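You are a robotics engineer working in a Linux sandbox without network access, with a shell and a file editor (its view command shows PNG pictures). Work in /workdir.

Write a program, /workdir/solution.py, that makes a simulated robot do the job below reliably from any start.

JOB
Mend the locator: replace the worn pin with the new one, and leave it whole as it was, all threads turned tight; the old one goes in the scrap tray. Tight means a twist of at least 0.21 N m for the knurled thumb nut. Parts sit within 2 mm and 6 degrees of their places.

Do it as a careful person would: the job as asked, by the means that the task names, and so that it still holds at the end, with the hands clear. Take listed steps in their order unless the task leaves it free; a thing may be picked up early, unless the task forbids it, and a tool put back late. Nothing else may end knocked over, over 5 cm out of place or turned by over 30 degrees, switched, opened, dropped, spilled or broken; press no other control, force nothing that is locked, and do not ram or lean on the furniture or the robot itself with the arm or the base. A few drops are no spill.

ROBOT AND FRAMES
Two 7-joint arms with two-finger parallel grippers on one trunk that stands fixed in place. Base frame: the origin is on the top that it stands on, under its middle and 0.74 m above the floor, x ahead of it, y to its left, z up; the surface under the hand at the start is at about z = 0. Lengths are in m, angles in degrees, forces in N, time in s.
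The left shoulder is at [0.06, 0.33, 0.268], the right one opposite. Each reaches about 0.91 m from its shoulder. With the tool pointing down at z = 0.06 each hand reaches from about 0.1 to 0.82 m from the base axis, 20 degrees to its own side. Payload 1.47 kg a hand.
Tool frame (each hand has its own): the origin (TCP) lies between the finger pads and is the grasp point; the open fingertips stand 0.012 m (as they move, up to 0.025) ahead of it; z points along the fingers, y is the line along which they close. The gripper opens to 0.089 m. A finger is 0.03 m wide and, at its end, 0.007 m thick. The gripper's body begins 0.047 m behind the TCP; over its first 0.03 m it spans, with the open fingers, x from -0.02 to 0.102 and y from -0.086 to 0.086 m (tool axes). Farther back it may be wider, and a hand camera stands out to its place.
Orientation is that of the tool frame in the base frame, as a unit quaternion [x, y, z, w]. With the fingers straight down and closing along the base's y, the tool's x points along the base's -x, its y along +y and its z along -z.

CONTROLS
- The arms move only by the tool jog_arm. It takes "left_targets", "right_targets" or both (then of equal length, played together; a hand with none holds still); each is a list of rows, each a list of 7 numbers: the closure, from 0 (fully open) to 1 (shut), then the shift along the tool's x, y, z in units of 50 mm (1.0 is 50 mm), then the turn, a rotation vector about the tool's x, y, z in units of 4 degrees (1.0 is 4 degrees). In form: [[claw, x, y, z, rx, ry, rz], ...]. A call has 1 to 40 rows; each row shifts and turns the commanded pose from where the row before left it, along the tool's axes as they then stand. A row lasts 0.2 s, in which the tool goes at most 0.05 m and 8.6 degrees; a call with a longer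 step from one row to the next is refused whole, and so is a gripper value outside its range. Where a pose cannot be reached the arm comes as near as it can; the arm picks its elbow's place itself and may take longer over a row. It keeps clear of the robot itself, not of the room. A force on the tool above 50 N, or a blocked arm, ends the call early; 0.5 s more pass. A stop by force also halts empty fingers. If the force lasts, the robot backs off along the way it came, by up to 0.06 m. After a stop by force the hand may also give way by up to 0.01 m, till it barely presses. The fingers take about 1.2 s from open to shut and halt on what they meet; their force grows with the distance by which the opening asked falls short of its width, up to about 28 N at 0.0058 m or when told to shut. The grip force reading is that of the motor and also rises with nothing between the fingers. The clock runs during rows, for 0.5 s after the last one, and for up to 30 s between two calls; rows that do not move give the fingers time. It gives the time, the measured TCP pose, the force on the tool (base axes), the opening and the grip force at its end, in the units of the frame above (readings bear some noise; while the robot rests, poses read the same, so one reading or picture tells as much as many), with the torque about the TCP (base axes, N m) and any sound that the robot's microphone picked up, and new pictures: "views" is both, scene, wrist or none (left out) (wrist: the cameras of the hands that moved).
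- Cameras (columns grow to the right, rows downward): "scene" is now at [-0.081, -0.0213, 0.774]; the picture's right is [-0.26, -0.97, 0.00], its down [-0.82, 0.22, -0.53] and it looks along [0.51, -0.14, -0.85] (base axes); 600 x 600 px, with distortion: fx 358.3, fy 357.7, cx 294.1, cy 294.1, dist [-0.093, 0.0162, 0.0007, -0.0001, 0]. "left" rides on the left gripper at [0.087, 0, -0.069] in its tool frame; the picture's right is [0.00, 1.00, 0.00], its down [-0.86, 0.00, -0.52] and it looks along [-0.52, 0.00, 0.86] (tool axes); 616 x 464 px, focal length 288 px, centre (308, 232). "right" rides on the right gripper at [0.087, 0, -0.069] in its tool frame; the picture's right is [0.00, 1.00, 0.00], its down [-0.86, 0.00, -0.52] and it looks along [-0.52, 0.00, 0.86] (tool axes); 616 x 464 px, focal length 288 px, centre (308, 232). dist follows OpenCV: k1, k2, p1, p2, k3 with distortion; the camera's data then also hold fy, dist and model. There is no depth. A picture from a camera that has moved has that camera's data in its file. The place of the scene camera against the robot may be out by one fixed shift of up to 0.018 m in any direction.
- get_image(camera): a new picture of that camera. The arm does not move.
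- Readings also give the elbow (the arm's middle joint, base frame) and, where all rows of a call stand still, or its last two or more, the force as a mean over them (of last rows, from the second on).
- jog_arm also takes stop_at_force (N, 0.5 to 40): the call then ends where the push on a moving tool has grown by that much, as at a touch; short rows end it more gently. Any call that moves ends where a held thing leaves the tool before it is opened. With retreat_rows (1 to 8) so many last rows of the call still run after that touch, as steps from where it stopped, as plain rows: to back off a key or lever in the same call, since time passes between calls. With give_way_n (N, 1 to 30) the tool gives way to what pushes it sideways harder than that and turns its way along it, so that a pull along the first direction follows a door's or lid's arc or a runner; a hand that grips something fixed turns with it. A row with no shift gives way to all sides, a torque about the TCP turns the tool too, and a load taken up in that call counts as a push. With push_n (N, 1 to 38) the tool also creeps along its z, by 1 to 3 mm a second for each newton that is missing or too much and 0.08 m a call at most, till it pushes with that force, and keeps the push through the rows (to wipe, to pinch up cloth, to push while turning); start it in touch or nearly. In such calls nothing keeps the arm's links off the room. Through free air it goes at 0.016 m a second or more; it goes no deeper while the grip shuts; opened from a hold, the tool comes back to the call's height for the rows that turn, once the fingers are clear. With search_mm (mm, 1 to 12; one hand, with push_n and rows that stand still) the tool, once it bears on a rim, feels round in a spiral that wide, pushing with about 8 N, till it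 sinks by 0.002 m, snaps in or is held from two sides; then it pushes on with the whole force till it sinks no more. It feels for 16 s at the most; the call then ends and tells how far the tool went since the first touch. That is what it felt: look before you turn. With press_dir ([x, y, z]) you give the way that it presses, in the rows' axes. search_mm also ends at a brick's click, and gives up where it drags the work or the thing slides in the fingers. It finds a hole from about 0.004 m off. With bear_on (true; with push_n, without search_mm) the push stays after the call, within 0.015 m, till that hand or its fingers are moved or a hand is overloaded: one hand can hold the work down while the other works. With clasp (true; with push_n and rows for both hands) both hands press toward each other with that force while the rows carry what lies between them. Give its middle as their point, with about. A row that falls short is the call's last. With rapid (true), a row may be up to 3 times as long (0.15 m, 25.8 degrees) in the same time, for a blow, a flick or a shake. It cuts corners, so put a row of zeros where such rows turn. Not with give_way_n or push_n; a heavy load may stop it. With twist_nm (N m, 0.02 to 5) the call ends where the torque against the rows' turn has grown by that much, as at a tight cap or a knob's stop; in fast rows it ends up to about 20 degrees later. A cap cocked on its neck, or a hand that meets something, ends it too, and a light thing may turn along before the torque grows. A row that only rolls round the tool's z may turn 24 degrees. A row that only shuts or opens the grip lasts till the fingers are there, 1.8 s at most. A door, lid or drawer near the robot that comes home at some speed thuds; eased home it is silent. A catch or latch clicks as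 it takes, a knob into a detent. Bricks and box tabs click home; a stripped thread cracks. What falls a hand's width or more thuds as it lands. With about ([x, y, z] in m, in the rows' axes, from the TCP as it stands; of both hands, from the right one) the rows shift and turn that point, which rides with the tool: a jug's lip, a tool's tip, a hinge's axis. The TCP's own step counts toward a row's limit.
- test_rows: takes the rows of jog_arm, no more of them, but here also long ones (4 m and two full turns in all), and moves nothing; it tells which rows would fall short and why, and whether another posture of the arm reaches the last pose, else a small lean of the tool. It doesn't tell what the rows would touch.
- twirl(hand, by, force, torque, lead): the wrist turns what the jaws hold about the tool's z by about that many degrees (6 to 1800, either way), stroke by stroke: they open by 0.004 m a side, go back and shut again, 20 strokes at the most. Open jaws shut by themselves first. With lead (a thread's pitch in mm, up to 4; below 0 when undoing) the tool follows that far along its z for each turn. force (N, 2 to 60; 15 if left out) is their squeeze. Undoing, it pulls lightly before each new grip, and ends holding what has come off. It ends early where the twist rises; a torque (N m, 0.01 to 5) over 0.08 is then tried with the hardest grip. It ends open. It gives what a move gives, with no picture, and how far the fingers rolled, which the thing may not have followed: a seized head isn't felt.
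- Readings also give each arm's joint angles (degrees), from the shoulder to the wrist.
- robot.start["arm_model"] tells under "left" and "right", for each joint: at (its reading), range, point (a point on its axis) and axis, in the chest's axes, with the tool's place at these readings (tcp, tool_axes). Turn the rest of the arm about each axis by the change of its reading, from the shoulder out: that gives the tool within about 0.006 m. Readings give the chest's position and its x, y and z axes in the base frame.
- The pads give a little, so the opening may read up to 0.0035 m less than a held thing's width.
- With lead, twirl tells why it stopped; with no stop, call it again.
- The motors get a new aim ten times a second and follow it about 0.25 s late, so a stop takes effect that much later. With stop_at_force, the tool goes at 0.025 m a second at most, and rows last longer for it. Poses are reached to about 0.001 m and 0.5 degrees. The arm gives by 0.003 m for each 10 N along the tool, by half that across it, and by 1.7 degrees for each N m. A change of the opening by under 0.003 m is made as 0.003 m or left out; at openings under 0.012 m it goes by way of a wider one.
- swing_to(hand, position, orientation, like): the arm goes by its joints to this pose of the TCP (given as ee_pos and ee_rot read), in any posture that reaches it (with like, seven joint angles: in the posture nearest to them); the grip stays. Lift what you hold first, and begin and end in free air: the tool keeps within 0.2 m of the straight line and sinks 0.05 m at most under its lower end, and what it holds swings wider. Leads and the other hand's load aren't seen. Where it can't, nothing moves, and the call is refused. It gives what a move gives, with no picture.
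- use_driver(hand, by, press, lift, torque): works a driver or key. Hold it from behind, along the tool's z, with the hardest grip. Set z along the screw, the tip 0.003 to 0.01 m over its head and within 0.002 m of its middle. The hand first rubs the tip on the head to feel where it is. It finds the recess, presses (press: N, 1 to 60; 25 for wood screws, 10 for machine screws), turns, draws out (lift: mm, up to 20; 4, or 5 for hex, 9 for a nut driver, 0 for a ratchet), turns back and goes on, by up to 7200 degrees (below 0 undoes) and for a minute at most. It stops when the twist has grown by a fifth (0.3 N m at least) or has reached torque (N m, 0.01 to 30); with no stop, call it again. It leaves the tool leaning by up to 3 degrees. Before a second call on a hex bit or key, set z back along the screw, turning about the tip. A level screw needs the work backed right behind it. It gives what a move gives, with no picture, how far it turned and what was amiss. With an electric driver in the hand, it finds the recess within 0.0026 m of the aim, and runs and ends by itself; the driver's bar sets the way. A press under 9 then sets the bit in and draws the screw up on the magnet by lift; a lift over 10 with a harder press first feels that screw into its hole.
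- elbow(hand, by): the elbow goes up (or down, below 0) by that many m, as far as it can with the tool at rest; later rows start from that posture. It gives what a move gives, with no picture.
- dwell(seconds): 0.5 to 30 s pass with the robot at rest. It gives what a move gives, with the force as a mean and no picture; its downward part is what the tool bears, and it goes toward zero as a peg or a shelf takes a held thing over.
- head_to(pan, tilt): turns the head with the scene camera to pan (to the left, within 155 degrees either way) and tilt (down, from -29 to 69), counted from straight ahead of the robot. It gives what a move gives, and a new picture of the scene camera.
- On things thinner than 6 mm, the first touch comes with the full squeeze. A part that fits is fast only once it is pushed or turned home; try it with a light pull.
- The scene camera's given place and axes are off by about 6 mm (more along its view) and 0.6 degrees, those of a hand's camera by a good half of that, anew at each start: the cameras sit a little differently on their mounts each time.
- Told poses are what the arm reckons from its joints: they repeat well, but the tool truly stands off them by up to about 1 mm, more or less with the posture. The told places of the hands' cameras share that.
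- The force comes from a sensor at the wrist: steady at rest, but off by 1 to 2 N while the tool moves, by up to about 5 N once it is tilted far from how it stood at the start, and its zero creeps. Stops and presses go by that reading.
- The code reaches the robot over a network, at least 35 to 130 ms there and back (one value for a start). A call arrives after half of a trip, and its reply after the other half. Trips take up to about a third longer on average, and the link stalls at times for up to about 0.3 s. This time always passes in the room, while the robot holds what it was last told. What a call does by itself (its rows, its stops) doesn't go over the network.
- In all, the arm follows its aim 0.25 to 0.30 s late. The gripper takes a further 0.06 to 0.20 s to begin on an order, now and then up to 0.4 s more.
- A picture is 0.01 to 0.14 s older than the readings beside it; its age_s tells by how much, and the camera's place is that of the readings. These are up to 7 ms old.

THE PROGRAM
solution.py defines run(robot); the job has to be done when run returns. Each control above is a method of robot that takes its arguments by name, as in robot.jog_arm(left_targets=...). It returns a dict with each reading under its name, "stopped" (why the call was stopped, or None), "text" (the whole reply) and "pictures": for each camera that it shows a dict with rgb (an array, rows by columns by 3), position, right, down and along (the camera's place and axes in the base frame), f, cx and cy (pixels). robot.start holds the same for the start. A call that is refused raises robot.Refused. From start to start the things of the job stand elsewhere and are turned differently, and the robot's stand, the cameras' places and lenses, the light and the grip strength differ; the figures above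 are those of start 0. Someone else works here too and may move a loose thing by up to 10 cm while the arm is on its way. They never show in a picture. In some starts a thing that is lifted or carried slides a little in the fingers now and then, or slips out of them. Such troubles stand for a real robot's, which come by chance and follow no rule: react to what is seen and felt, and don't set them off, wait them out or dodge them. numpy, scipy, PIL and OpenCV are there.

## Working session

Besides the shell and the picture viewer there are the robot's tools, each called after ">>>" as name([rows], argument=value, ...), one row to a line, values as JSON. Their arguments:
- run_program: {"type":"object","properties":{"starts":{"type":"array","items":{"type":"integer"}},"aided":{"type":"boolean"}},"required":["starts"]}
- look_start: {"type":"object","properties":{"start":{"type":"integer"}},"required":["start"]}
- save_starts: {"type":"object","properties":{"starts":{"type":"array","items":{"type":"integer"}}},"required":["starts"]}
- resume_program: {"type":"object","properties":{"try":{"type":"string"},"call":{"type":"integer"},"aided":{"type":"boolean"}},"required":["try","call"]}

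Start 0 reads:
time: 0.0
left_ee_pos: [0.3823, 0.0854, 0.3332]
left_ee_rot: [0.0, 1.0, 0.0, 0.0]
left_force: [0.0, 0.0, 0.0]
left_torque: [0.0, 0.0, 0.0]
left_grip_width: 0.0888
left_grip_force: 0.1
left_joint angles: [39.9, -14.5, -2.3, 114.7, -0.6, 79.7, -142.3]
left_elbow: [0.044, 0.3461, 0.565]
right_ee_pos: [0.3355, -0.2016, 0.4223]
right_ee_rot: [0.0, 1.0, 0.0, 0.0]
right_force: [0.0, 0.0, 0.0]
right_torque: [0.0, 0.0, 0.0]
right_grip_width: 0.0888
right_grip_force: 0.0
right_joint angles: [67.0, -35.4, -25.6, 112.0, -14.7, 100.2, -137.0]
right_elbow: [0.03, -0.4599, 0.534]
chest position: [-0.0001, -0.0002, 0.268]
chest axes: [[1.0, 0.0, 0.0], [0.0, 1.0, 0.0], [0.0, 0.0, 1.0]]
head pan, tilt: [-15.1, 57.8]
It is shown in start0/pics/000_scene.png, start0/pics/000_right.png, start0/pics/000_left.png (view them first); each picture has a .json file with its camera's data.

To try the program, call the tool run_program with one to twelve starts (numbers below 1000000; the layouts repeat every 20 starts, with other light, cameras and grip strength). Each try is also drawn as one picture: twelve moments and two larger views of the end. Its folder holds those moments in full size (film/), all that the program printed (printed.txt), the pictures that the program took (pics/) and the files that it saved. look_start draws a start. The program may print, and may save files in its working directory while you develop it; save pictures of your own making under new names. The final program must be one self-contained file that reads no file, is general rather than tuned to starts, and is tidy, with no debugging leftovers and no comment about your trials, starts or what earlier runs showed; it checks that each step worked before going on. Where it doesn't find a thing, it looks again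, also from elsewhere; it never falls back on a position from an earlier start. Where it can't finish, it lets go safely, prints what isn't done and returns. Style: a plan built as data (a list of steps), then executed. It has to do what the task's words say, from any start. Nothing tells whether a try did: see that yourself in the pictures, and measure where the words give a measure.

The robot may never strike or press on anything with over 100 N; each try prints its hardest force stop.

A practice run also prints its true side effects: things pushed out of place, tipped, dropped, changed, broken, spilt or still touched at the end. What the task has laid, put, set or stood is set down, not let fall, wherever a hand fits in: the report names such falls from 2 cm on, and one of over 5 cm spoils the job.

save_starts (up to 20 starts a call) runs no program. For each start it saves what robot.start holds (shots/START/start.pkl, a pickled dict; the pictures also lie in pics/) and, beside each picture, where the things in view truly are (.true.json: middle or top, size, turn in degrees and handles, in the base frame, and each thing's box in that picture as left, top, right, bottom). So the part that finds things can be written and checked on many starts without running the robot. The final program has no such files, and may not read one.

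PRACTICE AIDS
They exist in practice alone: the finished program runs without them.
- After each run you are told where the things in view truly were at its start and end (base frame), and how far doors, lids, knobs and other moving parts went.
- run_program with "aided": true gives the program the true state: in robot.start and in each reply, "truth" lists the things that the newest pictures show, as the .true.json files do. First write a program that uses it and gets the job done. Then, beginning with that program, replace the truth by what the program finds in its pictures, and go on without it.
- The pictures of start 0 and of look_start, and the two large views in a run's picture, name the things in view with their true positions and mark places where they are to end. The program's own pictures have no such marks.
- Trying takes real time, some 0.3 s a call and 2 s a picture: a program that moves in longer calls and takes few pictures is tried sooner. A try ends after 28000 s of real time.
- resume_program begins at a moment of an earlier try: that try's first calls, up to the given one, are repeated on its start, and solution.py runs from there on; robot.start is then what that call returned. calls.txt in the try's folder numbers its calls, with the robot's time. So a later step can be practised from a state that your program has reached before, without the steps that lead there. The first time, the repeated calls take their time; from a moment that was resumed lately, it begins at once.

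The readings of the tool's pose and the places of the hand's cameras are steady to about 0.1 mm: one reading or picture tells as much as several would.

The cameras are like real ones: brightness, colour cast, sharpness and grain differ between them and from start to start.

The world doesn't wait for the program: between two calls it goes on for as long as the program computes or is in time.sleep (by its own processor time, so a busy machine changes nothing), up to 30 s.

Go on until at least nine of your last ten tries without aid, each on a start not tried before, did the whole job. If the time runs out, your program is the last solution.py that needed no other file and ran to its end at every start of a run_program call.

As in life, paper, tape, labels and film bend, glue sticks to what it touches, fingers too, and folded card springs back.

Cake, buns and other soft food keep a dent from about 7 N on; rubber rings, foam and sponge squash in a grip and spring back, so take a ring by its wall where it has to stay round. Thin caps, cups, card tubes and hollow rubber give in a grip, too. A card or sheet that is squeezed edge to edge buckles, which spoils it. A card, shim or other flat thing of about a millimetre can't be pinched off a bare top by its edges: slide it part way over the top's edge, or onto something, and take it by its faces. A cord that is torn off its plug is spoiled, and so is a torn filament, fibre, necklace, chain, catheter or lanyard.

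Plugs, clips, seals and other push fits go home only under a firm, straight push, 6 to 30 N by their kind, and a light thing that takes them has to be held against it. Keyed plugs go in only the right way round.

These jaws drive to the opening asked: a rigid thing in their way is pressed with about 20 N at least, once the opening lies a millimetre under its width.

```bash
cd /workdir; ls -laR . | head -50; cat start0/pics/*.json; nproc; free -g; python3 -V; python3 -c "import numpy, scipy, cv2, PIL; print(numpy.__version__, scipy.__version__, cv2.__version__, PIL.__version__)"
```

```text
.:
total 16
drwxr-xr-x  4 agent agent 4096 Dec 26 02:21 .
drwxr-xr-x 22 root  root  4096 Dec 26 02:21 ..
drwxr-xr-x  2 agent agent 4096 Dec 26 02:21 pics
drwxr-xr-x  3 agent agent 4096 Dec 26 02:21 start0

./pics:
total 8
drwxr-xr-x 2 agent agent 4096 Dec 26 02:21 .
drwxr-xr-x 4 agent agent 4096 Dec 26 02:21 ..

./start0:
total 12
drwxr-xr-x 3 agent agent 4096 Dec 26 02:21 .
drwxr-xr-x 4 agent agent 4096 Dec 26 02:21 ..
drwxr-xr-x 2 agent agent 4096 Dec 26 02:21 pics

./start0/pics:
total 1284
drwxr-xr-x 2 agent agent   4096 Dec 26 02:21 .
drwxr-xr-x 3 agent agent   4096 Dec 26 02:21 ..
-rw-r--r-- 1 agent agent    195 Jan  1  1970 000_left.json
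-rw-r--r-- 1 agent agent 433046 Jan  1  1970 000_left.png
-rw-r--r-- 1 agent agent    198 Jan  1  1970 000_right.json
-rw-r--r-- 1 agent agent 460905 Jan  1  1970 000_right.png
-rw-r--r-- 1 agent agent    274 Jan  1  1970 000_scene.json
-rw-r--r-- 1 agent agent 396440 Jan  1  1970 000_scene.png
{"position": [0.2971, 0.0847, 0.4022], "right": [-0.0001, 1.0, -0.0007], "down": [0.855, 0.0005, 0.5186], "along": [0.5186, -0.0006, -0.855], "f": 287.9, "cx": 308.0, "cy": 232.0, "age_s": 0.043}{"position": [0.2489, -0.2021, 0.4914], "right": [0.0007, 1.0, -0.0002], "down": [0.8549, -0.0005, 0.5187], "along": [0.5187, -0.0005, -0.8549], "f": 287.9, "cx": 308.0, "cy": 232.0, "age_s": 0.045}{"position": [-0.081, -0.0213, 0.774], "right": [-0.26, -0.9656, 0.0], "down": [-0.8169, 0.2199, -0.5333], "along": [0.5149, -0.1386, -0.8459], "f": 358.3, "cx": 294.1, "cy": 294.1, "fy": 357.7, "dist": [-0.093, 0.0162, 0.0007, -0.0001, 0], "model": "radial", "age_s": 0.05}2
               total        used        free      shared  buff/cache   available
Mem:               3           0           3           0           0           3
Swap:              0           0           0
Python 3.13.15
2.3.5 1.16.1 4.12.0 12.3.0
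```

View /workdir/start0/pics/000_scene.png

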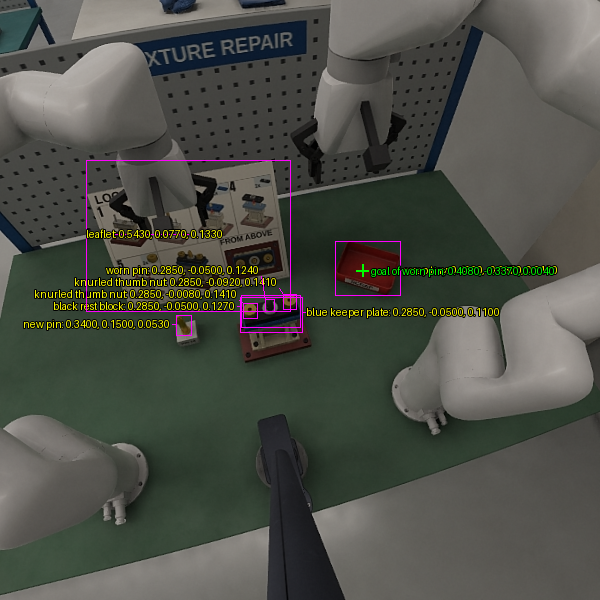

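View /workdir/start0/pics/000_right.png

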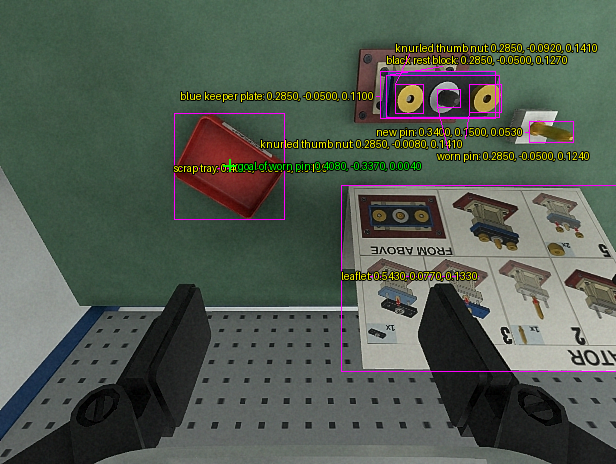

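View /workdir/start0/pics/000_left.png

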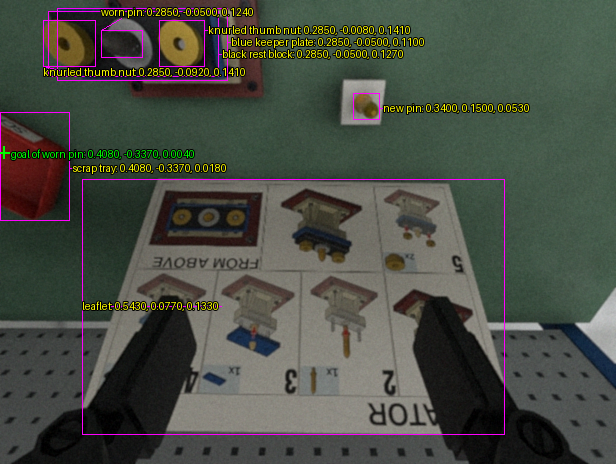

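>>> save_starts(starts=[0,1,2,3,4,5,6,7,8,9,10,11,12,13,14,15,16,17,18,19])

```text
shots/0: start.pkl, pics/000_scene.true.json, pics/000_right.true.json, pics/000_left.true.json
shots/1: start.pkl, pics/000_scene.true.json, pics/000_right.true.json, pics/000_left.true.json
shots/2: start.pkl, pics/000_scene.true.json, pics/000_right.true.json, pics/000_left.true.json
shots/3: start.pkl, pics/000_scene.true.json, pics/000_right.true.json, pics/000_left.true.json
shots/4: start.pkl, pics/000_scene.true.json, pics/000_right.true.json, pics/000_left.true.json
shots/5: start.pkl, pics/000_scene.true.json, pics/000_right.true.json, pics/000_left.true.json
shots/6: start.pkl, pics/000_scene.true.json, pics/000_right.true.json, pics/000_left.true.json
shots/7: start.pkl, pics/000_scene.true.json, pics/000_right.true.json, pics/000_left.true.json
shots/8: start.pkl, pics/000_scene.true.json, pics/000_right.true.json, pics/000_left.true.json
shots/9: start.pkl, pics/000_scene.true.json, pics/000_right.true.json, pics/000_left.true.json
shots/10: start.pkl, pics/000_scene.true.json, pics/000_right.true.json, pics/000_left.true.json
shots/11: start.pkl, pics/000_scene.true.json, pics/000_right.true.json, pics/000_left.true.json
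shots/12: start.pkl, pics/000_scene.true.json, pics/000_right.true.json, pics/000_left.true.json
shots/13: start.pkl, pics/000_scene.true.json, pics/000_right.true.json, pics/000_left.true.json
shots/14: start.pkl, pics/000_scene.true.json, pics/000_right.true.json, pics/000_left.true.json
shots/15: start.pkl, pics/000_scene.true.json, pics/000_right.true.json, pics/000_left.true.json
shots/16: start.pkl, pics/000_scene.true.json, pics/000_right.true.json, pics/000_left.true.json
shots/17: start.pkl, pics/000_scene.true.json, pics/000_right.true.json, pics/000_left.true.json
shots/18: start.pkl, pics/000_scene.true.json, pics/000_right.true.json, pics/000_left.true.json
shots/19: start.pkl, pics/000_scene.true.json, pics/000_right.true.json, pics/000_left.true.json
```

```bash
cd /workdir; ls shots/0 shots/0/pics; cat shots/0/pics/000_scene.true.json; echo; python3 -c "
import pickle
d=pickle.load(open('shots/0/start.pkl','rb'))
for k,v in d.items():
    if k=='pictures':
        for c,p in v.items(): print(c,{kk:(vv if kk!='rgb' else vv.shape) for kk,vv in p.items()})
    else: print(k,repr(v))
"
```

```text
shots/0:
pics
start.pkl

shots/0/pics:
000_left.json
000_left.png
000_left.true.json
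000_right.json
000_right.png
000_right.true.json
000_scene.json
000_scene.png
000_scene.true.json
{"time_s": 0.0, "things": [{"name": "new pin", "centre": [0.34, 0.15, 0.053], "size": [0.022, 0.022, 0.09], "yaw": -90.0, "tilt": 0, "foot_top_z": [0.008, 0.098], "box": [176, 315, 191, 335]}, {"name": "blue keeper plate", "centre": [0.285, -0.05, 0.11], "size": [0.124, 0.05, 0.012], "yaw": -90.0, "tilt": 0, "foot_top_z": [0.104, 0.116], "box": [240, 297, 302, 332]}, {"name": "black rest block", "centre": [0.285, -0.05, 0.127], "size": [0.116, 0.042, 0.022], "yaw": -90.0, "tilt": 0, "foot_top_z": [0.116, 0.138], "box": [241, 295, 300, 327]}, {"name": "knurled thumb nut", "centre": [0.285, -0.008, 0.141], "size": [0.028, 0.028, 0.018], "yaw": -90.0, "tilt": 0, "foot_top_z": [0.132, 0.15], "box": [243, 303, 257, 318]}, {"name": "knurled thumb nut", "centre": [0.285, -0.092, 0.141], "size": [0.028, 0.028, 0.018], "yaw": -90.0, "tilt": 0, "foot_top_z": [0.132, 0.15], "box": [283, 294, 296, 309]}, {"name": "worn pin", "centre": [0.285, -0.05, 0.124], "size": [0.022, 0.022, 0.09], "yaw": -90.0, "tilt": 0, "foot_top_z": [0.079, 0.169], "box": [265, 299, 274, 311]}, {"name": "loc scrap", "top": [0.408, -0.337, 0.004], "size": [0.144, 0.114], "yaw": -126.0}, {"name": "leaflet", "centre": [0.543, 0.077, 0.133], "size": [0.42, 0.193, 0.265], "yaw": -91.0, "tilt": 0, "foot_top_z": [0.0, 0.265], "box": [86, 160, 290, 311]}, {"name": "scrap tray", "centre": [0.408, -0.337, 0.018], "size": [0.15, 0.12, 0.035], "yaw": -126.0, "tilt": 0, "foot_top_z": [0.0, 0.035], "box": [335, 241, 400, 295]}]}
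stopped None
text 'time: 0.0\nleft_ee_pos: [0.3823, 0.0854, 0.3332]\nleft_ee_rot: [0.0, 1.0, 0.0, 0.0]\nleft_force: [0.0, 0.0, 0.0]\nleft_torque: [0.0, 0.0, 0.0]\nleft_grip_width: 0.0888\nleft_grip_force: 0.1\nleft_joint angles: [39.9, -14.5, -2.3, 114.7, -0.6, 79.7, -142.3]\nleft_elbow: [0.044, 0.3461, 0.565]\nright_ee_pos: [0.3355, -0.2016, 0.4223]\nright_ee_rot: [0.0, 1.0, 0.0, 0.0]\nright_force: [0.0, 0.0, 0.0]\nright_torque: [0.0, 0.0, 0.0]\nright_grip_width: 0.0888\nright_grip_force: 0.0\nright_joint angles: [67.0, -35.4, -25.6, 112.0, -14.7, 100.2, -137.0]\nright_elbow: [0.03, -0.4599, 0.534]\nchest position: [-0.0001, -0.0002, 0.268]\nchest axes: [[1.0, 0.0, 0.0], [0.0, 1.0, 0.0], [0.0, 0.0, 1.0]]\nhead pan, tilt: [-15.1, 57.8]'
time 0.0
left_ee_pos [0.3823, 0.0854, 0.3332]
left_ee_rot [0.0, 1.0, 0.0, 0.0]
left_force [0.0, 0.0, 0.0]
left_torque [0.0, 0.0, 0.0]
left_grip_width 0.0888
left_grip_force 0.1
left_joint angles [39.9, -14.5, -2.3, 114.7, -0.6, 79.7, -142.3]
left_elbow [0.044, 0.3461, 0.565]
right_ee_pos [0.3355, -0.2016, 0.4223]
right_ee_rot [0.0, 1.0, 0.0, 0.0]
right_force [0.0, 0.0, 0.0]
right_torque [0.0, 0.0, 0.0]
right_grip_width 0.0888
right_grip_force 0.0
right_joint angles [67.0, -35.4, -25.6, 112.0, -14.7, 100.2, -137.0]
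right_elbow [0.03, -0.4599, 0.534]
chest position [-0.0001, -0.0002, 0.268]
chest axes [[1.0, 0.0, 0.0], [0.0, 1.0, 0.0], [0.0, 0.0, 1.0]]
head pan, tilt [-15.1, 57.8]
scene {'position': array([-0.081 , -0.0213,  0.774 ]), 'right': array([-0.26  , -0.9656,  0.    ]), 'down': array([-0.8169,  0.2199, -0.5333]), 'along': array([ 0.5149, -0.1386, -0.8459]), 'f': 358.3, 'cx': 294.1, 'cy': 294.1, 'fy': 357.7, 'dist': array([-0.093 ,  0.0162,  0.0007, -0.0001,  0.    ]), 'model': 'radial', 'age_s': 0.05, 'rgb': (600, 600, 3)}
right {'position': array([ 0.2489, -0.2021,  0.4914]), 'right': array([ 7.e-04,  1.e+00, -2.e-04]), 'down': array([ 8.549e-01, -5.000e-04,  5.187e-01]), 'along': array([ 5.187e-01, -5.000e-04, -8.549e-01]), 'f': 287.9, 'cx': 308.0, 'cy': 232.0, 'age_s': 0.045, 'rgb': (464, 616, 3)}
left {'position': array([0.2971, 0.0847, 0.4022]), 'right': array([-1.e-04,  1.e+00, -7.e-04]), 'down': array([8.550e-01, 5.000e-04, 5.186e-01]), 'along': array([ 5.186e-01, -6.000e-04, -8.550e-01]), 'f': 287.9, 'cx': 308.0, 'cy': 232.0, 'age_s': 0.043, 'rgb': (464, 616, 3)}
arm_model {'left': {'at': [39.85, -14.46, -2.29, 114.75, -0.58, 79.7, -142.26], 'range': [[-175.0, 175.0], [-116.0, 118.0], [-175.0, 175.0], [-3.0, 181.0], [-175.0, 175.0], [-95.0, 178.0], [-175.0, 175.0]], 'point': [[0.06, 0.33, 0.0], [0.06, 0.33, 0.0], [0.0038, 0.3769, 0.2838], [0.0442, 0.346, 0.2969], [0.3221, 0.1318, 0.3119], [0.3221, 0.1318, 0.3119], [0.3822, 0.0853, 0.2149]], 'axis': [[0.0, 0.0, -1.0], [0.6408, 0.7677, 0.0], [0.1917, -0.16, -0.9683], [0.6106, 0.7919, -0.01], [-0.7781, 0.6022, 0.1787], [0.6121, 0.7908, -0.0001], [-0.0001, 0.0001, 1.0]], 'slides': [False, False, False, False, False, False, False], 'tcp': [0.3822, 0.0853, 0.0651], 'tool_axes': [[-1.0, -0.0001, -0.0001], [-0.0001, 1.0, -0.0001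], [0.0001, -0.0001, -1.0]]}, 'right': {'at': [66.97, -35.4, -25.61, 112.05, -14.74, 100.24, -137.03], 'range': [[-175.0, 175.0], [-116.0, 118.0], [-175.0, 175.0], [-3.0, 181.0], [-175.0, 175.0], [-95.0, 178.0], [-175.0, 175.0]], 'point': [[0.06, -0.33, 0.0], [0.06, -0.33, 0.0], [-0.0064, -0.4862, 0.2389], [0.0296, -0.4596, 0.2663], [0.2799, -0.2535, 0.4011], [0.2799, -0.2535, 0.4011], [0.3356, -0.2017, 0.3041]], 'axis': [[0.0, 0.0, 1.0], [-0.9203, 0.3913, 0.0], [-0.2267, -0.5332, 0.8151], [-0.6921, 0.677, 0.2504], [0.7203, 0.6704, 0.1783], [-0.6813, 0.732, 0.0], [0.0004, 0.0003, -1.0]], 'slides': [False, False, False, False, False, False, False], 'tcp': [0.3356, -0.2017, 0.1543], 'tool_axes': [[-1.0, 0.0006, -0.0004], [0.0006, 1.0, 0.0003], [0.0004, 0.0003, -1.0]]}}
```

```bash
cd /workdir; cat > lst.py <<'E'
import json,pickle
for s in range(20):
    d=pickle.load(open(f'shots/{s}/start.pkl','rb'))
    th={}
    for c in ['scene','left','right']:
        for t in json.load(open(f'shots/{s}/pics/000_{c}.true.json'))['things']:
            th[(t['name'],tuple(t.get('centre',t.get('top'))))]=t
    print('==',s,'L',d['left_ee_pos'],d['left_ee_rot'],'R',d['right_ee_pos'],d['right_ee_rot'],d['head pan, tilt'],d['chest position'])
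    for k,t in th.items():
        print('   ',t['name'],k[1],t['size'],t['yaw'],t.get('foot_top_z'))
E
python3 lst.py
```

```text
== 0 L [0.3823, 0.0854, 0.3332] [0.0, 1.0, 0.0, 0.0] R [0.3355, -0.2016, 0.4223] [0.0, 1.0, 0.0, 0.0] [-15.1, 57.8] [-0.0001, -0.0002, 0.268]
    new pin (0.34, 0.15, 0.053) [0.022, 0.022, 0.09] -90.0 [0.008, 0.098]
    blue keeper plate (0.285, -0.05, 0.11) [0.124, 0.05, 0.012] -90.0 [0.104, 0.116]
    black rest block (0.285, -0.05, 0.127) [0.116, 0.042, 0.022] -90.0 [0.116, 0.138]
    knurled thumb nut (0.285, -0.008, 0.141) [0.028, 0.028, 0.018] -90.0 [0.132, 0.15]
    knurled thumb nut (0.285, -0.092, 0.141) [0.028, 0.028, 0.018] -90.0 [0.132, 0.15]
    worn pin (0.285, -0.05, 0.124) [0.022, 0.022, 0.09] -90.0 [0.079, 0.169]
    loc scrap (0.408, -0.337, 0.004) [0.144, 0.114] -126.0 None
    leaflet (0.543, 0.077, 0.133) [0.42, 0.193, 0.265] -91.0 [0.0, 0.265]
    scrap tray (0.408, -0.337, 0.018) [0.15, 0.12, 0.035] -126.0 [0.0, 0.035]Traceback (most recent call last):
  File "/workdir/lst.py", line 8, in <module>
    print('==',s,'L',d['left_ee_pos'],d['left_ee_rot'],'R',d['right_ee_pos'],d['right_ee_rot'],d['head pan, tilt'],d['chest position'])
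                                                                                               ~^^^^^^^^^^^^^^^^^^
KeyError: 'head pan, tilt'
```

```bash
cd /workdir; python3 -c "
from PIL import Image
for k in range(2):
  W=Image.new('RGB',(2000,1200))
  for i in range(10):
    s=k*10+i
    im=Image.open(f'shots/{s}/pics/000_scene.png').crop((100,60,500,460))
    W.paste(Image.open(f'shots/{s}/pics/000_scene.png').resize((400,400)),((i%5)*400,(i//5)*400))
  W.crop((0,0,2000,800)).save(f'/tmp/m{k}.png')
"
```

```text
(no output)
```

```bash
cd /workdir; sed -i "s/d\['head pan, tilt'\],d\['chest position'\]/d.get('head pan, tilt'),d.get('chest position')/" lst.py; python3 lst.py; python3 -c "
import pickle
d=pickle.load(open('shots/1/start.pkl','rb'))
print(d['text']); print(d.keys())"
```

```text
== 0 L [0.3823, 0.0854, 0.3332] [0.0, 1.0, 0.0, 0.0] R [0.3355, -0.2016, 0.4223] [0.0, 1.0, 0.0, 0.0] [-15.1, 57.8] [-0.0001, -0.0002, 0.268]
    new pin (0.34, 0.15, 0.053) [0.022, 0.022, 0.09] -90.0 [0.008, 0.098]
    blue keeper plate (0.285, -0.05, 0.11) [0.124, 0.05, 0.012] -90.0 [0.104, 0.116]
    black rest block (0.285, -0.05, 0.127) [0.116, 0.042, 0.022] -90.0 [0.116, 0.138]
    knurled thumb nut (0.285, -0.008, 0.141) [0.028, 0.028, 0.018] -90.0 [0.132, 0.15]
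    knurled thumb nut (0.285, -0.092, 0.141) [0.028, 0.028, 0.018] -90.0 [0.132, 0.15]
    worn pin (0.285, -0.05, 0.124) [0.022, 0.022, 0.09] -90.0 [0.079, 0.169]
    loc scrap (0.408, -0.337, 0.004) [0.144, 0.114] -126.0 None
    leaflet (0.543, 0.077, 0.133) [0.42, 0.193, 0.265] -91.0 [0.0, 0.265]
    scrap tray (0.408, -0.337, 0.018) [0.15, 0.12, 0.035] -126.0 [0.0, 0.035]
== 1 L [0.3517, 0.173, 0.3793] [0.0, 1.0, 0.0, 0.0] R [0.3823, -0.0844, 0.4186] [0.0, 1.0, 0.0, 0.0] None [-0.0, 0.0, 0.268]
    new pin (0.39, 0.25, 0.053) [0.022, 0.022, 0.09] -90.0 [0.008, 0.098]
    blue keeper plate (0.335, 0.05, 0.11) [0.124, 0.05, 0.012] -90.0 [0.104, 0.116]
    black rest block (0.335, 0.05, 0.127) [0.116, 0.042, 0.022] -90.0 [0.116, 0.138]
    knurled thumb nut (0.335, 0.092, 0.141) [0.028, 0.028, 0.018] -90.0 [0.132, 0.15]
    knurled thumb nut (0.335, 0.008, 0.141) [0.028, 0.028, 0.018] -90.0 [0.132, 0.15]
    worn pin (0.335, 0.05, 0.124) [0.022, 0.022, 0.09] -90.0 [0.079, 0.169]
    loc scrap (0.434, -0.244, 0.004) [0.144, 0.114] -74.0 None
    leaflet (0.582, 0.127, 0.133) [0.42, 0.193, 0.265] -91.0 [0.0, 0.265]
    scrap tray (0.434, -0.244, 0.018) [0.15, 0.12, 0.035] -74.0 [0.0, 0.035]
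== 2 L [0.3509, 0.4172, 0.3337] [0.001, 1.0, 0.0, 0.0] R [0.4629, 0.0071, 0.3276] [0.001, 1.0, 0.0, 0.001] None [0.0001, -0.0001, 0.268]
    new pin (0.34, 0.35, 0.053) [0.022, 0.022, 0.09] -90.0 [0.008, 0.098]
    blue keeper plate (0.285, 0.15, 0.11) [0.124, 0.05, 0.012] -90.0 [0.104, 0.116]
    black rest block (0.285, 0.15, 0.127) [0.116, 0.042, 0.022] -90.0 [0.116, 0.138]
    knurled thumb nut (0.285, 0.192, 0.141) [0.028, 0.028, 0.018] -90.0 [0.132, 0.15]
    knurled thumb nut (0.285, 0.108, 0.141) [0.028, 0.028, 0.018] -90.0 [0.132, 0.15]
    worn pin (0.285, 0.15, 0.124) [0.022, 0.022, 0.09] -90.0 [0.079, 0.169]
    loc scrap (0.266, -0.116, 0.004) [0.144, 0.114] -120.0 None
    leaflet (0.608, 0.158, 0.133) [0.42, 0.193, 0.265] -95.0 [0.0, 0.265]
    scrap tray (0.266, -0.116, 0.018) [0.15, 0.12, 0.035] -120.0 [0.0, 0.035]
== 3 L [0.3191, 0.3342, 0.3864] [-0.002, 1.0, 0.003, 0.003] R [0.3174, 0.0441, 0.4134] [0.0, 1.0, 0.0, 0.0] None [0.0, 0.0, 0.268]
    new pin (0.29, 0.35, 0.053) [0.022, 0.022, 0.09] -90.0 [0.008, 0.098]
    blue keeper plate (0.235, 0.15, 0.11) [0.124, 0.05, 0.012] -90.0 [0.104, 0.116]
    black rest block (0.235, 0.15, 0.127) [0.116, 0.042, 0.022] -90.0 [0.116, 0.138]
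    knurled thumb nut (0.235, 0.192, 0.141) [0.028, 0.028, 0.018] -90.0 [0.132, 0.15]
    knurled thumb nut (0.235, 0.108, 0.141) [0.028, 0.028, 0.018] -90.0 [0.132, 0.15]
    worn pin (0.235, 0.15, 0.124) [0.022, 0.022, 0.09] -90.0 [0.079, 0.169]
    loc scrap (0.284, -0.124, 0.004) [0.144, 0.114] -112.0 None
    leaflet (0.538, 0.198, 0.133) [0.42, 0.193, 0.265] -103.0 [0.0, 0.265]
    scrap tray (0.284, -0.124, 0.018) [0.15, 0.12, 0.035] -112.0 [0.0, 0.035]
== 4 L [0.3522, 0.1702, 0.4008] [0.0, 1.0, 0.001, -0.001] R [0.3699, -0.1308, 0.3346] [0.001, 1.0, 0.0, 0.001] [-8.7, 56.6] [0.0001, 0.0, 0.2679]
    new pin (0.34, 0.2, 0.053) [0.022, 0.022, 0.09] -90.0 [0.008, 0.098]
    blue keeper plate (0.285, 0.0, 0.11) [0.124, 0.05, 0.012] -90.0 [0.104, 0.116]
    black rest block (0.285, 0.0, 0.127) [0.116, 0.042, 0.022] -90.0 [0.116, 0.138]
    knurled thumb nut (0.285, 0.042, 0.141) [0.028, 0.028, 0.018] -90.0 [0.132, 0.15]
    knurled thumb nut (0.285, -0.042, 0.141) [0.028, 0.028, 0.018] -90.0 [0.132, 0.15]
    worn pin (0.285, 0.0, 0.124) [0.022, 0.022, 0.09] -90.0 [0.079, 0.169]
    loc scrap (0.444, -0.267, 0.004) [0.144, 0.114] -112.0 None
    leaflet (0.499, 0.129, 0.133) [0.42, 0.193, 0.265] -80.0 [0.0, 0.265]
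    scrap tray (0.444, -0.267, 0.018) [0.15, 0.12, 0.035] -112.0 [0.0, 0.035]
== 5 L [0.3377, 0.3166, 0.3688] [0.0, 1.0, 0.001, -0.001] R [0.3193, -0.0238, 0.369] [0.0, 1.0, 0.001, -0.001] None [-0.0, -0.0, 0.2681]
    new pin (0.39, 0.3, 0.053) [0.022, 0.022, 0.09] -90.0 [0.008, 0.098]
    blue keeper plate (0.335, 0.1, 0.11) [0.124, 0.05, 0.012] -90.0 [0.104, 0.116]
    black rest block (0.335, 0.1, 0.127) [0.116, 0.042, 0.022] -90.0 [0.116, 0.138]
    knurled thumb nut (0.335, 0.142, 0.141) [0.028, 0.028, 0.018] -90.0 [0.132, 0.15]
    knurled thumb nut (0.335, 0.058, 0.141) [0.028, 0.028, 0.018] -90.0 [0.132, 0.15]
    worn pin (0.335, 0.1, 0.124) [0.022, 0.022, 0.09] -90.0 [0.079, 0.169]
    loc scrap (0.527, -0.144, 0.004) [0.144, 0.114] -113.0 None
    leaflet (0.548, 0.211, 0.133) [0.42, 0.193, 0.265] -95.0 [0.0, 0.265]
    scrap tray (0.527, -0.144, 0.018) [0.15, 0.12, 0.035] -113.0 [0.0, 0.035]
== 6 L [0.3518, 0.4741, 0.4253] [0.0, 1.0, 0.0, 0.0] R [0.3879, 0.0553, 0.3497] [0.0, 1.0, 0.0, 0.0] None [0.0, 0.0, 0.2679]
    new pin (0.29, 0.35, 0.053) [0.022, 0.022, 0.09] -90.0 [0.008, 0.098]
    blue keeper plate (0.235, 0.15, 0.11) [0.124, 0.05, 0.012] -90.0 [0.104, 0.116]
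    black rest block (0.235, 0.15, 0.127) [0.116, 0.042, 0.022] -90.0 [0.116, 0.138]
    knurled thumb nut (0.235, 0.192, 0.141) [0.028, 0.028, 0.018] -90.0 [0.132, 0.15]
    knurled thumb nut (0.235, 0.108, 0.141) [0.028, 0.028, 0.018] -90.0 [0.132, 0.15]
    worn pin (0.235, 0.15, 0.124) [0.022, 0.022, 0.09] -90.0 [0.079, 0.169]
    loc scrap (0.253, -0.157, 0.004) [0.144, 0.114] -116.0 None
    leaflet (0.512, 0.19, 0.133) [0.42, 0.193, 0.265] -87.0 [0.0, 0.265]
    scrap tray (0.253, -0.157, 0.018) [0.15, 0.12, 0.035] -116.0 [0.0, 0.035]
== 7 L [0.3726, 0.1197, 0.3501] [0.0, 1.0, -0.001, 0.0] R [0.3634, -0.2868, 0.401] [0.0, 1.0, -0.001, 0.001] None [0.0001, 0.0, 0.268]
    new pin (0.34, 0.15, 0.053) [0.022, 0.022, 0.09] -90.0 [0.008, 0.098]
    blue keeper plate (0.285, -0.05, 0.11) [0.124, 0.05, 0.012] -90.0 [0.104, 0.116]
    black rest block (0.285, -0.05, 0.127) [0.116, 0.042, 0.022] -90.0 [0.116, 0.138]
    knurled thumb nut (0.285, -0.008, 0.141) [0.028, 0.028, 0.018] -90.0 [0.132, 0.15]
    knurled thumb nut (0.285, -0.092, 0.141) [0.028, 0.028, 0.018] -90.0 [0.132, 0.15]
    worn pin (0.285, -0.05, 0.124) [0.022, 0.022, 0.09] -90.0 [0.079, 0.169]
    loc scrap (0.293, -0.265, 0.004) [0.144, 0.114] -99.0 None
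    leaflet (0.623, 0.033, 0.133) [0.42, 0.193, 0.265] -88.0 [0.0, 0.265]
    scrap tray (0.293, -0.265, 0.018) [0.15, 0.12, 0.035] -99.0 [0.0, 0.035]
== 8 L [0.3908, 0.0276, 0.4054] [0.0, 1.0, 0.0, 0.0] R [0.3356, -0.2003, 0.3792] [-0.002, 1.0, -0.001, 0.001] None [-0.0001, 0.0002, 0.268]
    new pin (0.29, 0.15, 0.053) [0.022, 0.022, 0.09] -90.0 [0.008, 0.098]
    blue keeper plate (0.235, -0.05, 0.11) [0.124, 0.05, 0.012] -90.0 [0.104, 0.116]
    black rest block (0.235, -0.05, 0.127) [0.116, 0.042, 0.022] -90.0 [0.116, 0.138]
    knurled thumb nut (0.235, -0.008, 0.141) [0.028, 0.028, 0.018] -90.0 [0.132, 0.15]
    knurled thumb nut (0.235, -0.092, 0.141) [0.028, 0.028, 0.018] -90.0 [0.132, 0.15]
    worn pin (0.235, -0.05, 0.124) [0.022, 0.022, 0.09] -90.0 [0.079, 0.169]
    loc scrap (0.325, -0.33, 0.004) [0.144, 0.114] -76.0 None
    leaflet (0.547, -0.151, 0.133) [0.42, 0.193, 0.265] -98.0 [0.0, 0.265]
    scrap tray (0.325, -0.33, 0.018) [0.15, 0.12, 0.035] -76.0 [0.0, 0.035]
== 9 L [0.322, 0.2229, 0.3916] [0.0, 1.0, 0.0, 0.0] R [0.4624, -0.0234, 0.3819] [0.0, 1.0, 0.0, 0.0] None [-0.0002, 0.0002, 0.2681]
    new pin (0.39, 0.3, 0.053) [0.022, 0.022, 0.09] -90.0 [0.008, 0.098]
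    blue keeper plate (0.335, 0.1, 0.11) [0.124, 0.05, 0.012] -90.0 [0.104, 0.116]
    black rest block (0.335, 0.1, 0.127) [0.116, 0.042, 0.022] -90.0 [0.116, 0.138]
    knurled thumb nut (0.335, 0.142, 0.141) [0.028, 0.028, 0.018] -90.0 [0.132, 0.15]
    knurled thumb nut (0.335, 0.058, 0.141) [0.028, 0.028, 0.018] -90.0 [0.132, 0.15]
    worn pin (0.335, 0.1, 0.124) [0.022, 0.022, 0.09] -90.0 [0.079, 0.169]
    loc scrap (0.322, -0.096, 0.004) [0.144, 0.114] -116.0 None
    leaflet (0.574, 0.178, 0.133) [0.42, 0.193, 0.265] -85.0 [0.0, 0.265]
    scrap tray (0.322, -0.096, 0.018) [0.15, 0.12, 0.035] -116.0 [0.0, 0.035]
== 10 L [0.4151, 0.273, 0.3472] [0.0, 1.0, 0.0, 0.0] R [0.3729, -0.1194, 0.4185] [0.0, 1.0, 0.0, 0.0] None [-0.0, -0.0, 0.2681]
    new pin (0.39, 0.25, 0.053) [0.022, 0.022, 0.09] -90.0 [0.008, 0.098]
    blue keeper plate (0.335, 0.05, 0.11) [0.124, 0.05, 0.012] -90.0 [0.104, 0.116]
    black rest block (0.335, 0.05, 0.127) [0.116, 0.042, 0.022] -90.0 [0.116, 0.138]
    knurled thumb nut (0.335, 0.092, 0.141) [0.028, 0.028, 0.018] -90.0 [0.132, 0.15]
    knurled thumb nut (0.335, 0.008, 0.141) [0.028, 0.028, 0.018] -90.0 [0.132, 0.15]
    worn pin (0.335, 0.05, 0.124) [0.022, 0.022, 0.09] -90.0 [0.079, 0.169]
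    loc scrap (0.344, -0.192, 0.004) [0.144, 0.114] -56.0 None
    scrap tray (0.344, -0.192, 0.018) [0.15, 0.12, 0.035] -56.0 [0.0, 0.035]
    leaflet (0.607, -0.02, 0.133) [0.42, 0.193, 0.265] -92.0 [0.0, 0.265]
== 11 L [0.4286, 0.4427, 0.326] [0.0, 1.0, 0.0, 0.0] R [0.3906, 0.026, 0.3679] [0.001, 1.0, 0.0, -0.001] None [0.0, 0.0, 0.268]
    new pin (0.34, 0.35, 0.053) [0.022, 0.022, 0.09] -90.0 [0.008, 0.098]
    blue keeper plate (0.285, 0.15, 0.11) [0.124, 0.05, 0.012] -90.0 [0.104, 0.116]
    black rest block (0.285, 0.15, 0.127) [0.116, 0.042, 0.022] -90.0 [0.116, 0.138]
    knurled thumb nut (0.285, 0.192, 0.141) [0.028, 0.028, 0.018] -90.0 [0.132, 0.15]
    knurled thumb nut (0.285, 0.108, 0.141) [0.028, 0.028, 0.018] -90.0 [0.132, 0.15]
    worn pin (0.285, 0.15, 0.124) [0.022, 0.022, 0.09] -90.0 [0.079, 0.169]
    loc scrap (0.428, -0.113, 0.004) [0.144, 0.114] -75.0 None
    leaflet (0.569, 0.238, 0.133) [0.42, 0.193, 0.265] -88.0 [0.0, 0.265]
    scrap tray (0.428, -0.113, 0.018) [0.15, 0.12, 0.035] -75.0 [0.0, 0.035]
== 12 L [0.4186, 0.1989, 0.343] [-0.001, 1.0, 0.0, 0.0] R [0.4232, -0.2473, 0.3937] [0.001, 1.0, 0.0, 0.0] None [-0.0001, -0.0, 0.2682]
    new pin (0.29, 0.2, 0.053) [0.022, 0.022, 0.09] -90.0 [0.008, 0.098]
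    blue keeper plate (0.235, 0.0, 0.11) [0.124, 0.05, 0.012] -90.0 [0.104, 0.116]
    black rest block (0.235, 0.0, 0.127) [0.116, 0.042, 0.022] -90.0 [0.116, 0.138]
    knurled thumb nut (0.235, 0.042, 0.141) [0.028, 0.028, 0.018] -90.0 [0.132, 0.15]
    knurled thumb nut (0.235, -0.042, 0.141) [0.028, 0.028, 0.018] -90.0 [0.132, 0.15]
    worn pin (0.235, 0.0, 0.124) [0.022, 0.022, 0.09] -90.0 [0.079, 0.169]
    loc scrap (0.316, -0.292, 0.004) [0.144, 0.114] -65.0 None
    leaflet (0.538, -0.029, 0.133) [0.42, 0.193, 0.265] -96.0 [0.0, 0.265]
    scrap tray (0.316, -0.292, 0.018) [0.15, 0.12, 0.035] -65.0 [0.0, 0.035]
== 13 L [0.3476, 0.1818, 0.4162] [0.0, 1.0, 0.0, 0.0] R [0.3792, -0.0976, 0.3503] [0.0, 1.0, 0.0, 0.0] None [-0.0, -0.0001, 0.2679]
    new pin (0.39, 0.25, 0.053) [0.022, 0.022, 0.09] -90.0 [0.008, 0.098]
    blue keeper plate (0.335, 0.05, 0.11) [0.124, 0.05, 0.012] -90.0 [0.104, 0.116]
    black rest block (0.335, 0.05, 0.127) [0.116, 0.042, 0.022] -90.0 [0.116, 0.138]
    knurled thumb nut (0.335, 0.092, 0.141) [0.028, 0.028, 0.018] -90.0 [0.132, 0.15]
    knurled thumb nut (0.335, 0.008, 0.141) [0.028, 0.028, 0.018] -90.0 [0.132, 0.15]
    worn pin (0.335, 0.05, 0.124) [0.022, 0.022, 0.09] -90.0 [0.079, 0.169]
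    loc scrap (0.435, -0.191, 0.004) [0.144, 0.114] -110.0 None
    scrap tray (0.435, -0.191, 0.018) [0.15, 0.12, 0.035] -110.0 [0.0, 0.035]
    leaflet (0.594, 0.149, 0.133) [0.42, 0.193, 0.265] -81.0 [0.0, 0.265]
== 14 L [0.3514, 0.1736, 0.3896] [0.0, 1.0, 0.0, 0.0] R [0.3554, -0.1625, 0.3423] [0.0, 1.0, -0.002, 0.0] None [-0.0001, 0.0, 0.2678]
    new pin (0.34, 0.2, 0.053) [0.022, 0.022, 0.09] -90.0 [0.008, 0.098]
    blue keeper plate (0.285, 0.0, 0.11) [0.124, 0.05, 0.012] -90.0 [0.104, 0.116]
    black rest block (0.285, 0.0, 0.127) [0.116, 0.042, 0.022] -90.0 [0.116, 0.138]
    knurled thumb nut (0.285, 0.042, 0.141) [0.028, 0.028, 0.018] -90.0 [0.132, 0.15]
    knurled thumb nut (0.285, -0.042, 0.141) [0.028, 0.028, 0.018] -90.0 [0.132, 0.15]
    worn pin (0.285, 0.0, 0.124) [0.022, 0.022, 0.09] -90.0 [0.079, 0.169]
    loc scrap (0.269, -0.2, 0.004) [0.144, 0.114] -59.0 None
    scrap tray (0.269, -0.2, 0.018) [0.15, 0.12, 0.035] -59.0 [0.0, 0.035]
    leaflet (0.583, 0.071, 0.133) [0.42, 0.193, 0.265] -92.0 [0.0, 0.265]
== 15 L [0.3689, 0.13, 0.333] [0.001, 1.0, 0.0, 0.0] R [0.3602, -0.1523, 0.3381] [-0.001, 1.0, 0.0, 0.0] None [0.0001, 0.0002, 0.268]
    new pin (0.34, 0.2, 0.053) [0.022, 0.022, 0.09] -90.0 [0.008, 0.098]
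    blue keeper plate (0.285, 0.0, 0.11) [0.124, 0.05, 0.012] -90.0 [0.104, 0.116]
    black rest block (0.285, 0.0, 0.127) [0.116, 0.042, 0.022] -90.0 [0.116, 0.138]
    knurled thumb nut (0.285, 0.042, 0.141) [0.028, 0.028, 0.018] -90.0 [0.132, 0.15]
    knurled thumb nut (0.285, -0.042, 0.141) [0.028, 0.028, 0.018] -90.0 [0.132, 0.15]
    worn pin (0.285, 0.0, 0.124) [0.022, 0.022, 0.09] -90.0 [0.079, 0.169]
    loc scrap (0.28, -0.243, 0.004) [0.144, 0.114] -91.0 None
    leaflet (0.507, 0.129, 0.133) [0.42, 0.193, 0.265] -92.0 [0.0, 0.265]
    scrap tray (0.28, -0.243, 0.018) [0.15, 0.12, 0.035] -91.0 [0.0, 0.035]
== 16 L [0.3351, 0.2027, 0.3899] [0.0, 1.0, 0.0, 0.0] R [0.3809, -0.0925, 0.4202] [0.0, 1.0, 0.0, 0.0] None [-0.0001, -0.0, 0.2681]
    new pin (0.39, 0.25, 0.053) [0.022, 0.022, 0.09] -90.0 [0.008, 0.098]
    blue keeper plate (0.335, 0.05, 0.11) [0.124, 0.05, 0.012] -90.0 [0.104, 0.116]
    black rest block (0.335, 0.05, 0.127) [0.116, 0.042, 0.022] -90.0 [0.116, 0.138]
    knurled thumb nut (0.335, 0.092, 0.141) [0.028, 0.028, 0.018] -90.0 [0.132, 0.15]
    knurled thumb nut (0.335, 0.008, 0.141) [0.028, 0.028, 0.018] -90.0 [0.132, 0.15]
    worn pin (0.335, 0.05, 0.124) [0.022, 0.022, 0.09] -90.0 [0.079, 0.169]
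    loc scrap (0.317, -0.174, 0.004) [0.144, 0.114] -58.0 None
    scrap tray (0.317, -0.174, 0.018) [0.15, 0.12, 0.035] -58.0 [0.0, 0.035]
    leaflet (0.625, 0.019, 0.133) [0.42, 0.193, 0.265] -89.0 [0.0, 0.265]
== 17 L [0.3651, 0.1413, 0.4072] [0.0, 1.0, 0.0, 0.0] R [0.3724, -0.1217, 0.3635] [0.001, 1.0, 0.0, 0.0] None [-0.0001, -0.0001, 0.268]
    new pin (0.34, 0.2, 0.053) [0.022, 0.022, 0.09] -90.0 [0.008, 0.098]
    blue keeper plate (0.285, 0.0, 0.11) [0.124, 0.05, 0.012] -90.0 [0.104, 0.116]
    black rest block (0.285, 0.0, 0.127) [0.116, 0.042, 0.022] -90.0 [0.116, 0.138]
    knurled thumb nut (0.285, 0.042, 0.141) [0.028, 0.028, 0.018] -90.0 [0.132, 0.15]
    knurled thumb nut (0.285, -0.042, 0.141) [0.028, 0.028, 0.018] -90.0 [0.132, 0.15]
    worn pin (0.285, 0.0, 0.124) [0.022, 0.022, 0.09] -90.0 [0.079, 0.169]
    loc scrap (0.342, -0.211, 0.004) [0.144, 0.114] -90.0 None
    leaflet (0.578, -0.036, 0.133) [0.42, 0.193, 0.265] -100.0 [0.0, 0.265]
    scrap tray (0.342, -0.211, 0.018) [0.15, 0.12, 0.035] -90.0 [0.0, 0.035]
== 18 L [0.3491, 0.1774, 0.411] [0.0, 1.0, 0.0, 0.0] R [0.3721, -0.1219, 0.4236] [0.0, 1.0, 0.0, 0.0] None [0.0001, 0.0, 0.2681]
    new pin (0.39, 0.25, 0.053) [0.022, 0.022, 0.09] -90.0 [0.008, 0.098]
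    blue keeper plate (0.335, 0.05, 0.11) [0.124, 0.05, 0.012] -90.0 [0.104, 0.116]
    black rest block (0.335, 0.05, 0.127) [0.116, 0.042, 0.022] -90.0 [0.116, 0.138]
    knurled thumb nut (0.335, 0.092, 0.141) [0.028, 0.028, 0.018] -90.0 [0.132, 0.15]
    knurled thumb nut (0.335, 0.008, 0.141) [0.028, 0.028, 0.018] -90.0 [0.132, 0.15]
    worn pin (0.335, 0.05, 0.124) [0.022, 0.022, 0.09] -90.0 [0.079, 0.169]
    loc scrap (0.298, -0.168, 0.004) [0.144, 0.114] -105.0 None
    scrap tray (0.298, -0.168, 0.018) [0.15, 0.12, 0.035] -105.0 [0.0, 0.035]
    leaflet (0.652, 0.165, 0.133) [0.42, 0.193, 0.265] -89.0 [0.0, 0.265]
== 19 L [0.3319, 0.4386, 0.4188] [0.0, 1.0, 0.0, 0.0] R [0.4628, 0.0054, 0.3453] [0.0, 1.0, 0.0, 0.0] None [0.0002, -0.0001, 0.2679]
    new pin (0.34, 0.35, 0.053) [0.022, 0.022, 0.09] -90.0 [0.008, 0.098]
    blue keeper plate (0.285, 0.15, 0.11) [0.124, 0.05, 0.012] -90.0 [0.104, 0.116]
    black rest block (0.285, 0.15, 0.127) [0.116, 0.042, 0.022] -90.0 [0.116, 0.138]
    knurled thumb nut (0.285, 0.192, 0.141) [0.028, 0.028, 0.018] -90.0 [0.132, 0.15]
    knurled thumb nut (0.285, 0.108, 0.141) [0.028, 0.028, 0.018] -90.0 [0.132, 0.15]
    worn pin (0.285, 0.15, 0.124) [0.022, 0.022, 0.09] -90.0 [0.079, 0.169]
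    loc scrap (0.257, -0.088, 0.004) [0.144, 0.114] -118.0 None
    leaflet (0.56, 0.095, 0.133) [0.42, 0.193, 0.265] -91.0 [0.0, 0.265]
    scrap tray (0.257, -0.088, 0.018) [0.15, 0.12, 0.035] -118.0 [0.0, 0.035]
time: 0.0
left_ee_pos: [0.3517, 0.173, 0.3793]
left_ee_rot: [0.0, 1.0, 0.0, 0.0]
left_force: [0.0, 0.0, 0.0]
left_torque: [0.0, 0.0, 0.0]
left_grip_width: 0.0887
left_grip_force: 0.0
left_joint angles: [54.3, -29.4, -18.4, 117.8, -8.9, 90.3, -141.9]
left_elbow: [0.0149, 0.421, 0.5481]
right_ee_pos: [0.3823, -0.0844, 0.4186]
right_ee_rot: [0.0, 1.0, 0.0, 0.0]
right_force: [0.0, 0.0, 0.0]
right_torque: [0.0, 0.0, 0.0]
right_grip_width: 0.0887
right_grip_force: 0.1
right_joint angles: [41.1, -11.6, -3.2, 97.8, -0.7, 93.8, -142.1]
right_elbow: [0.056, -0.3369, 0.566]
chest position: [-0.0, 0.0, 0.268]
chest axes: [[1.0, 0.0, 0.0], [0.0, 1.0, 0.0], [0.0, 0.0, 1.0]]
dict_keys(['stopped', 'text', 'time', 'left_ee_pos', 'left_ee_rot', 'left_force', 'left_torque', 'left_grip_width', 'left_grip_force', 'left_joint angles', 'left_elbow', 'right_ee_pos', 'right_ee_rot', 'right_force', 'right_torque', 'right_grip_width', 'right_grip_force', 'right_joint angles', 'right_elbow', 'chest position', 'chest axes', 'pictures', 'arm_model'])
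```

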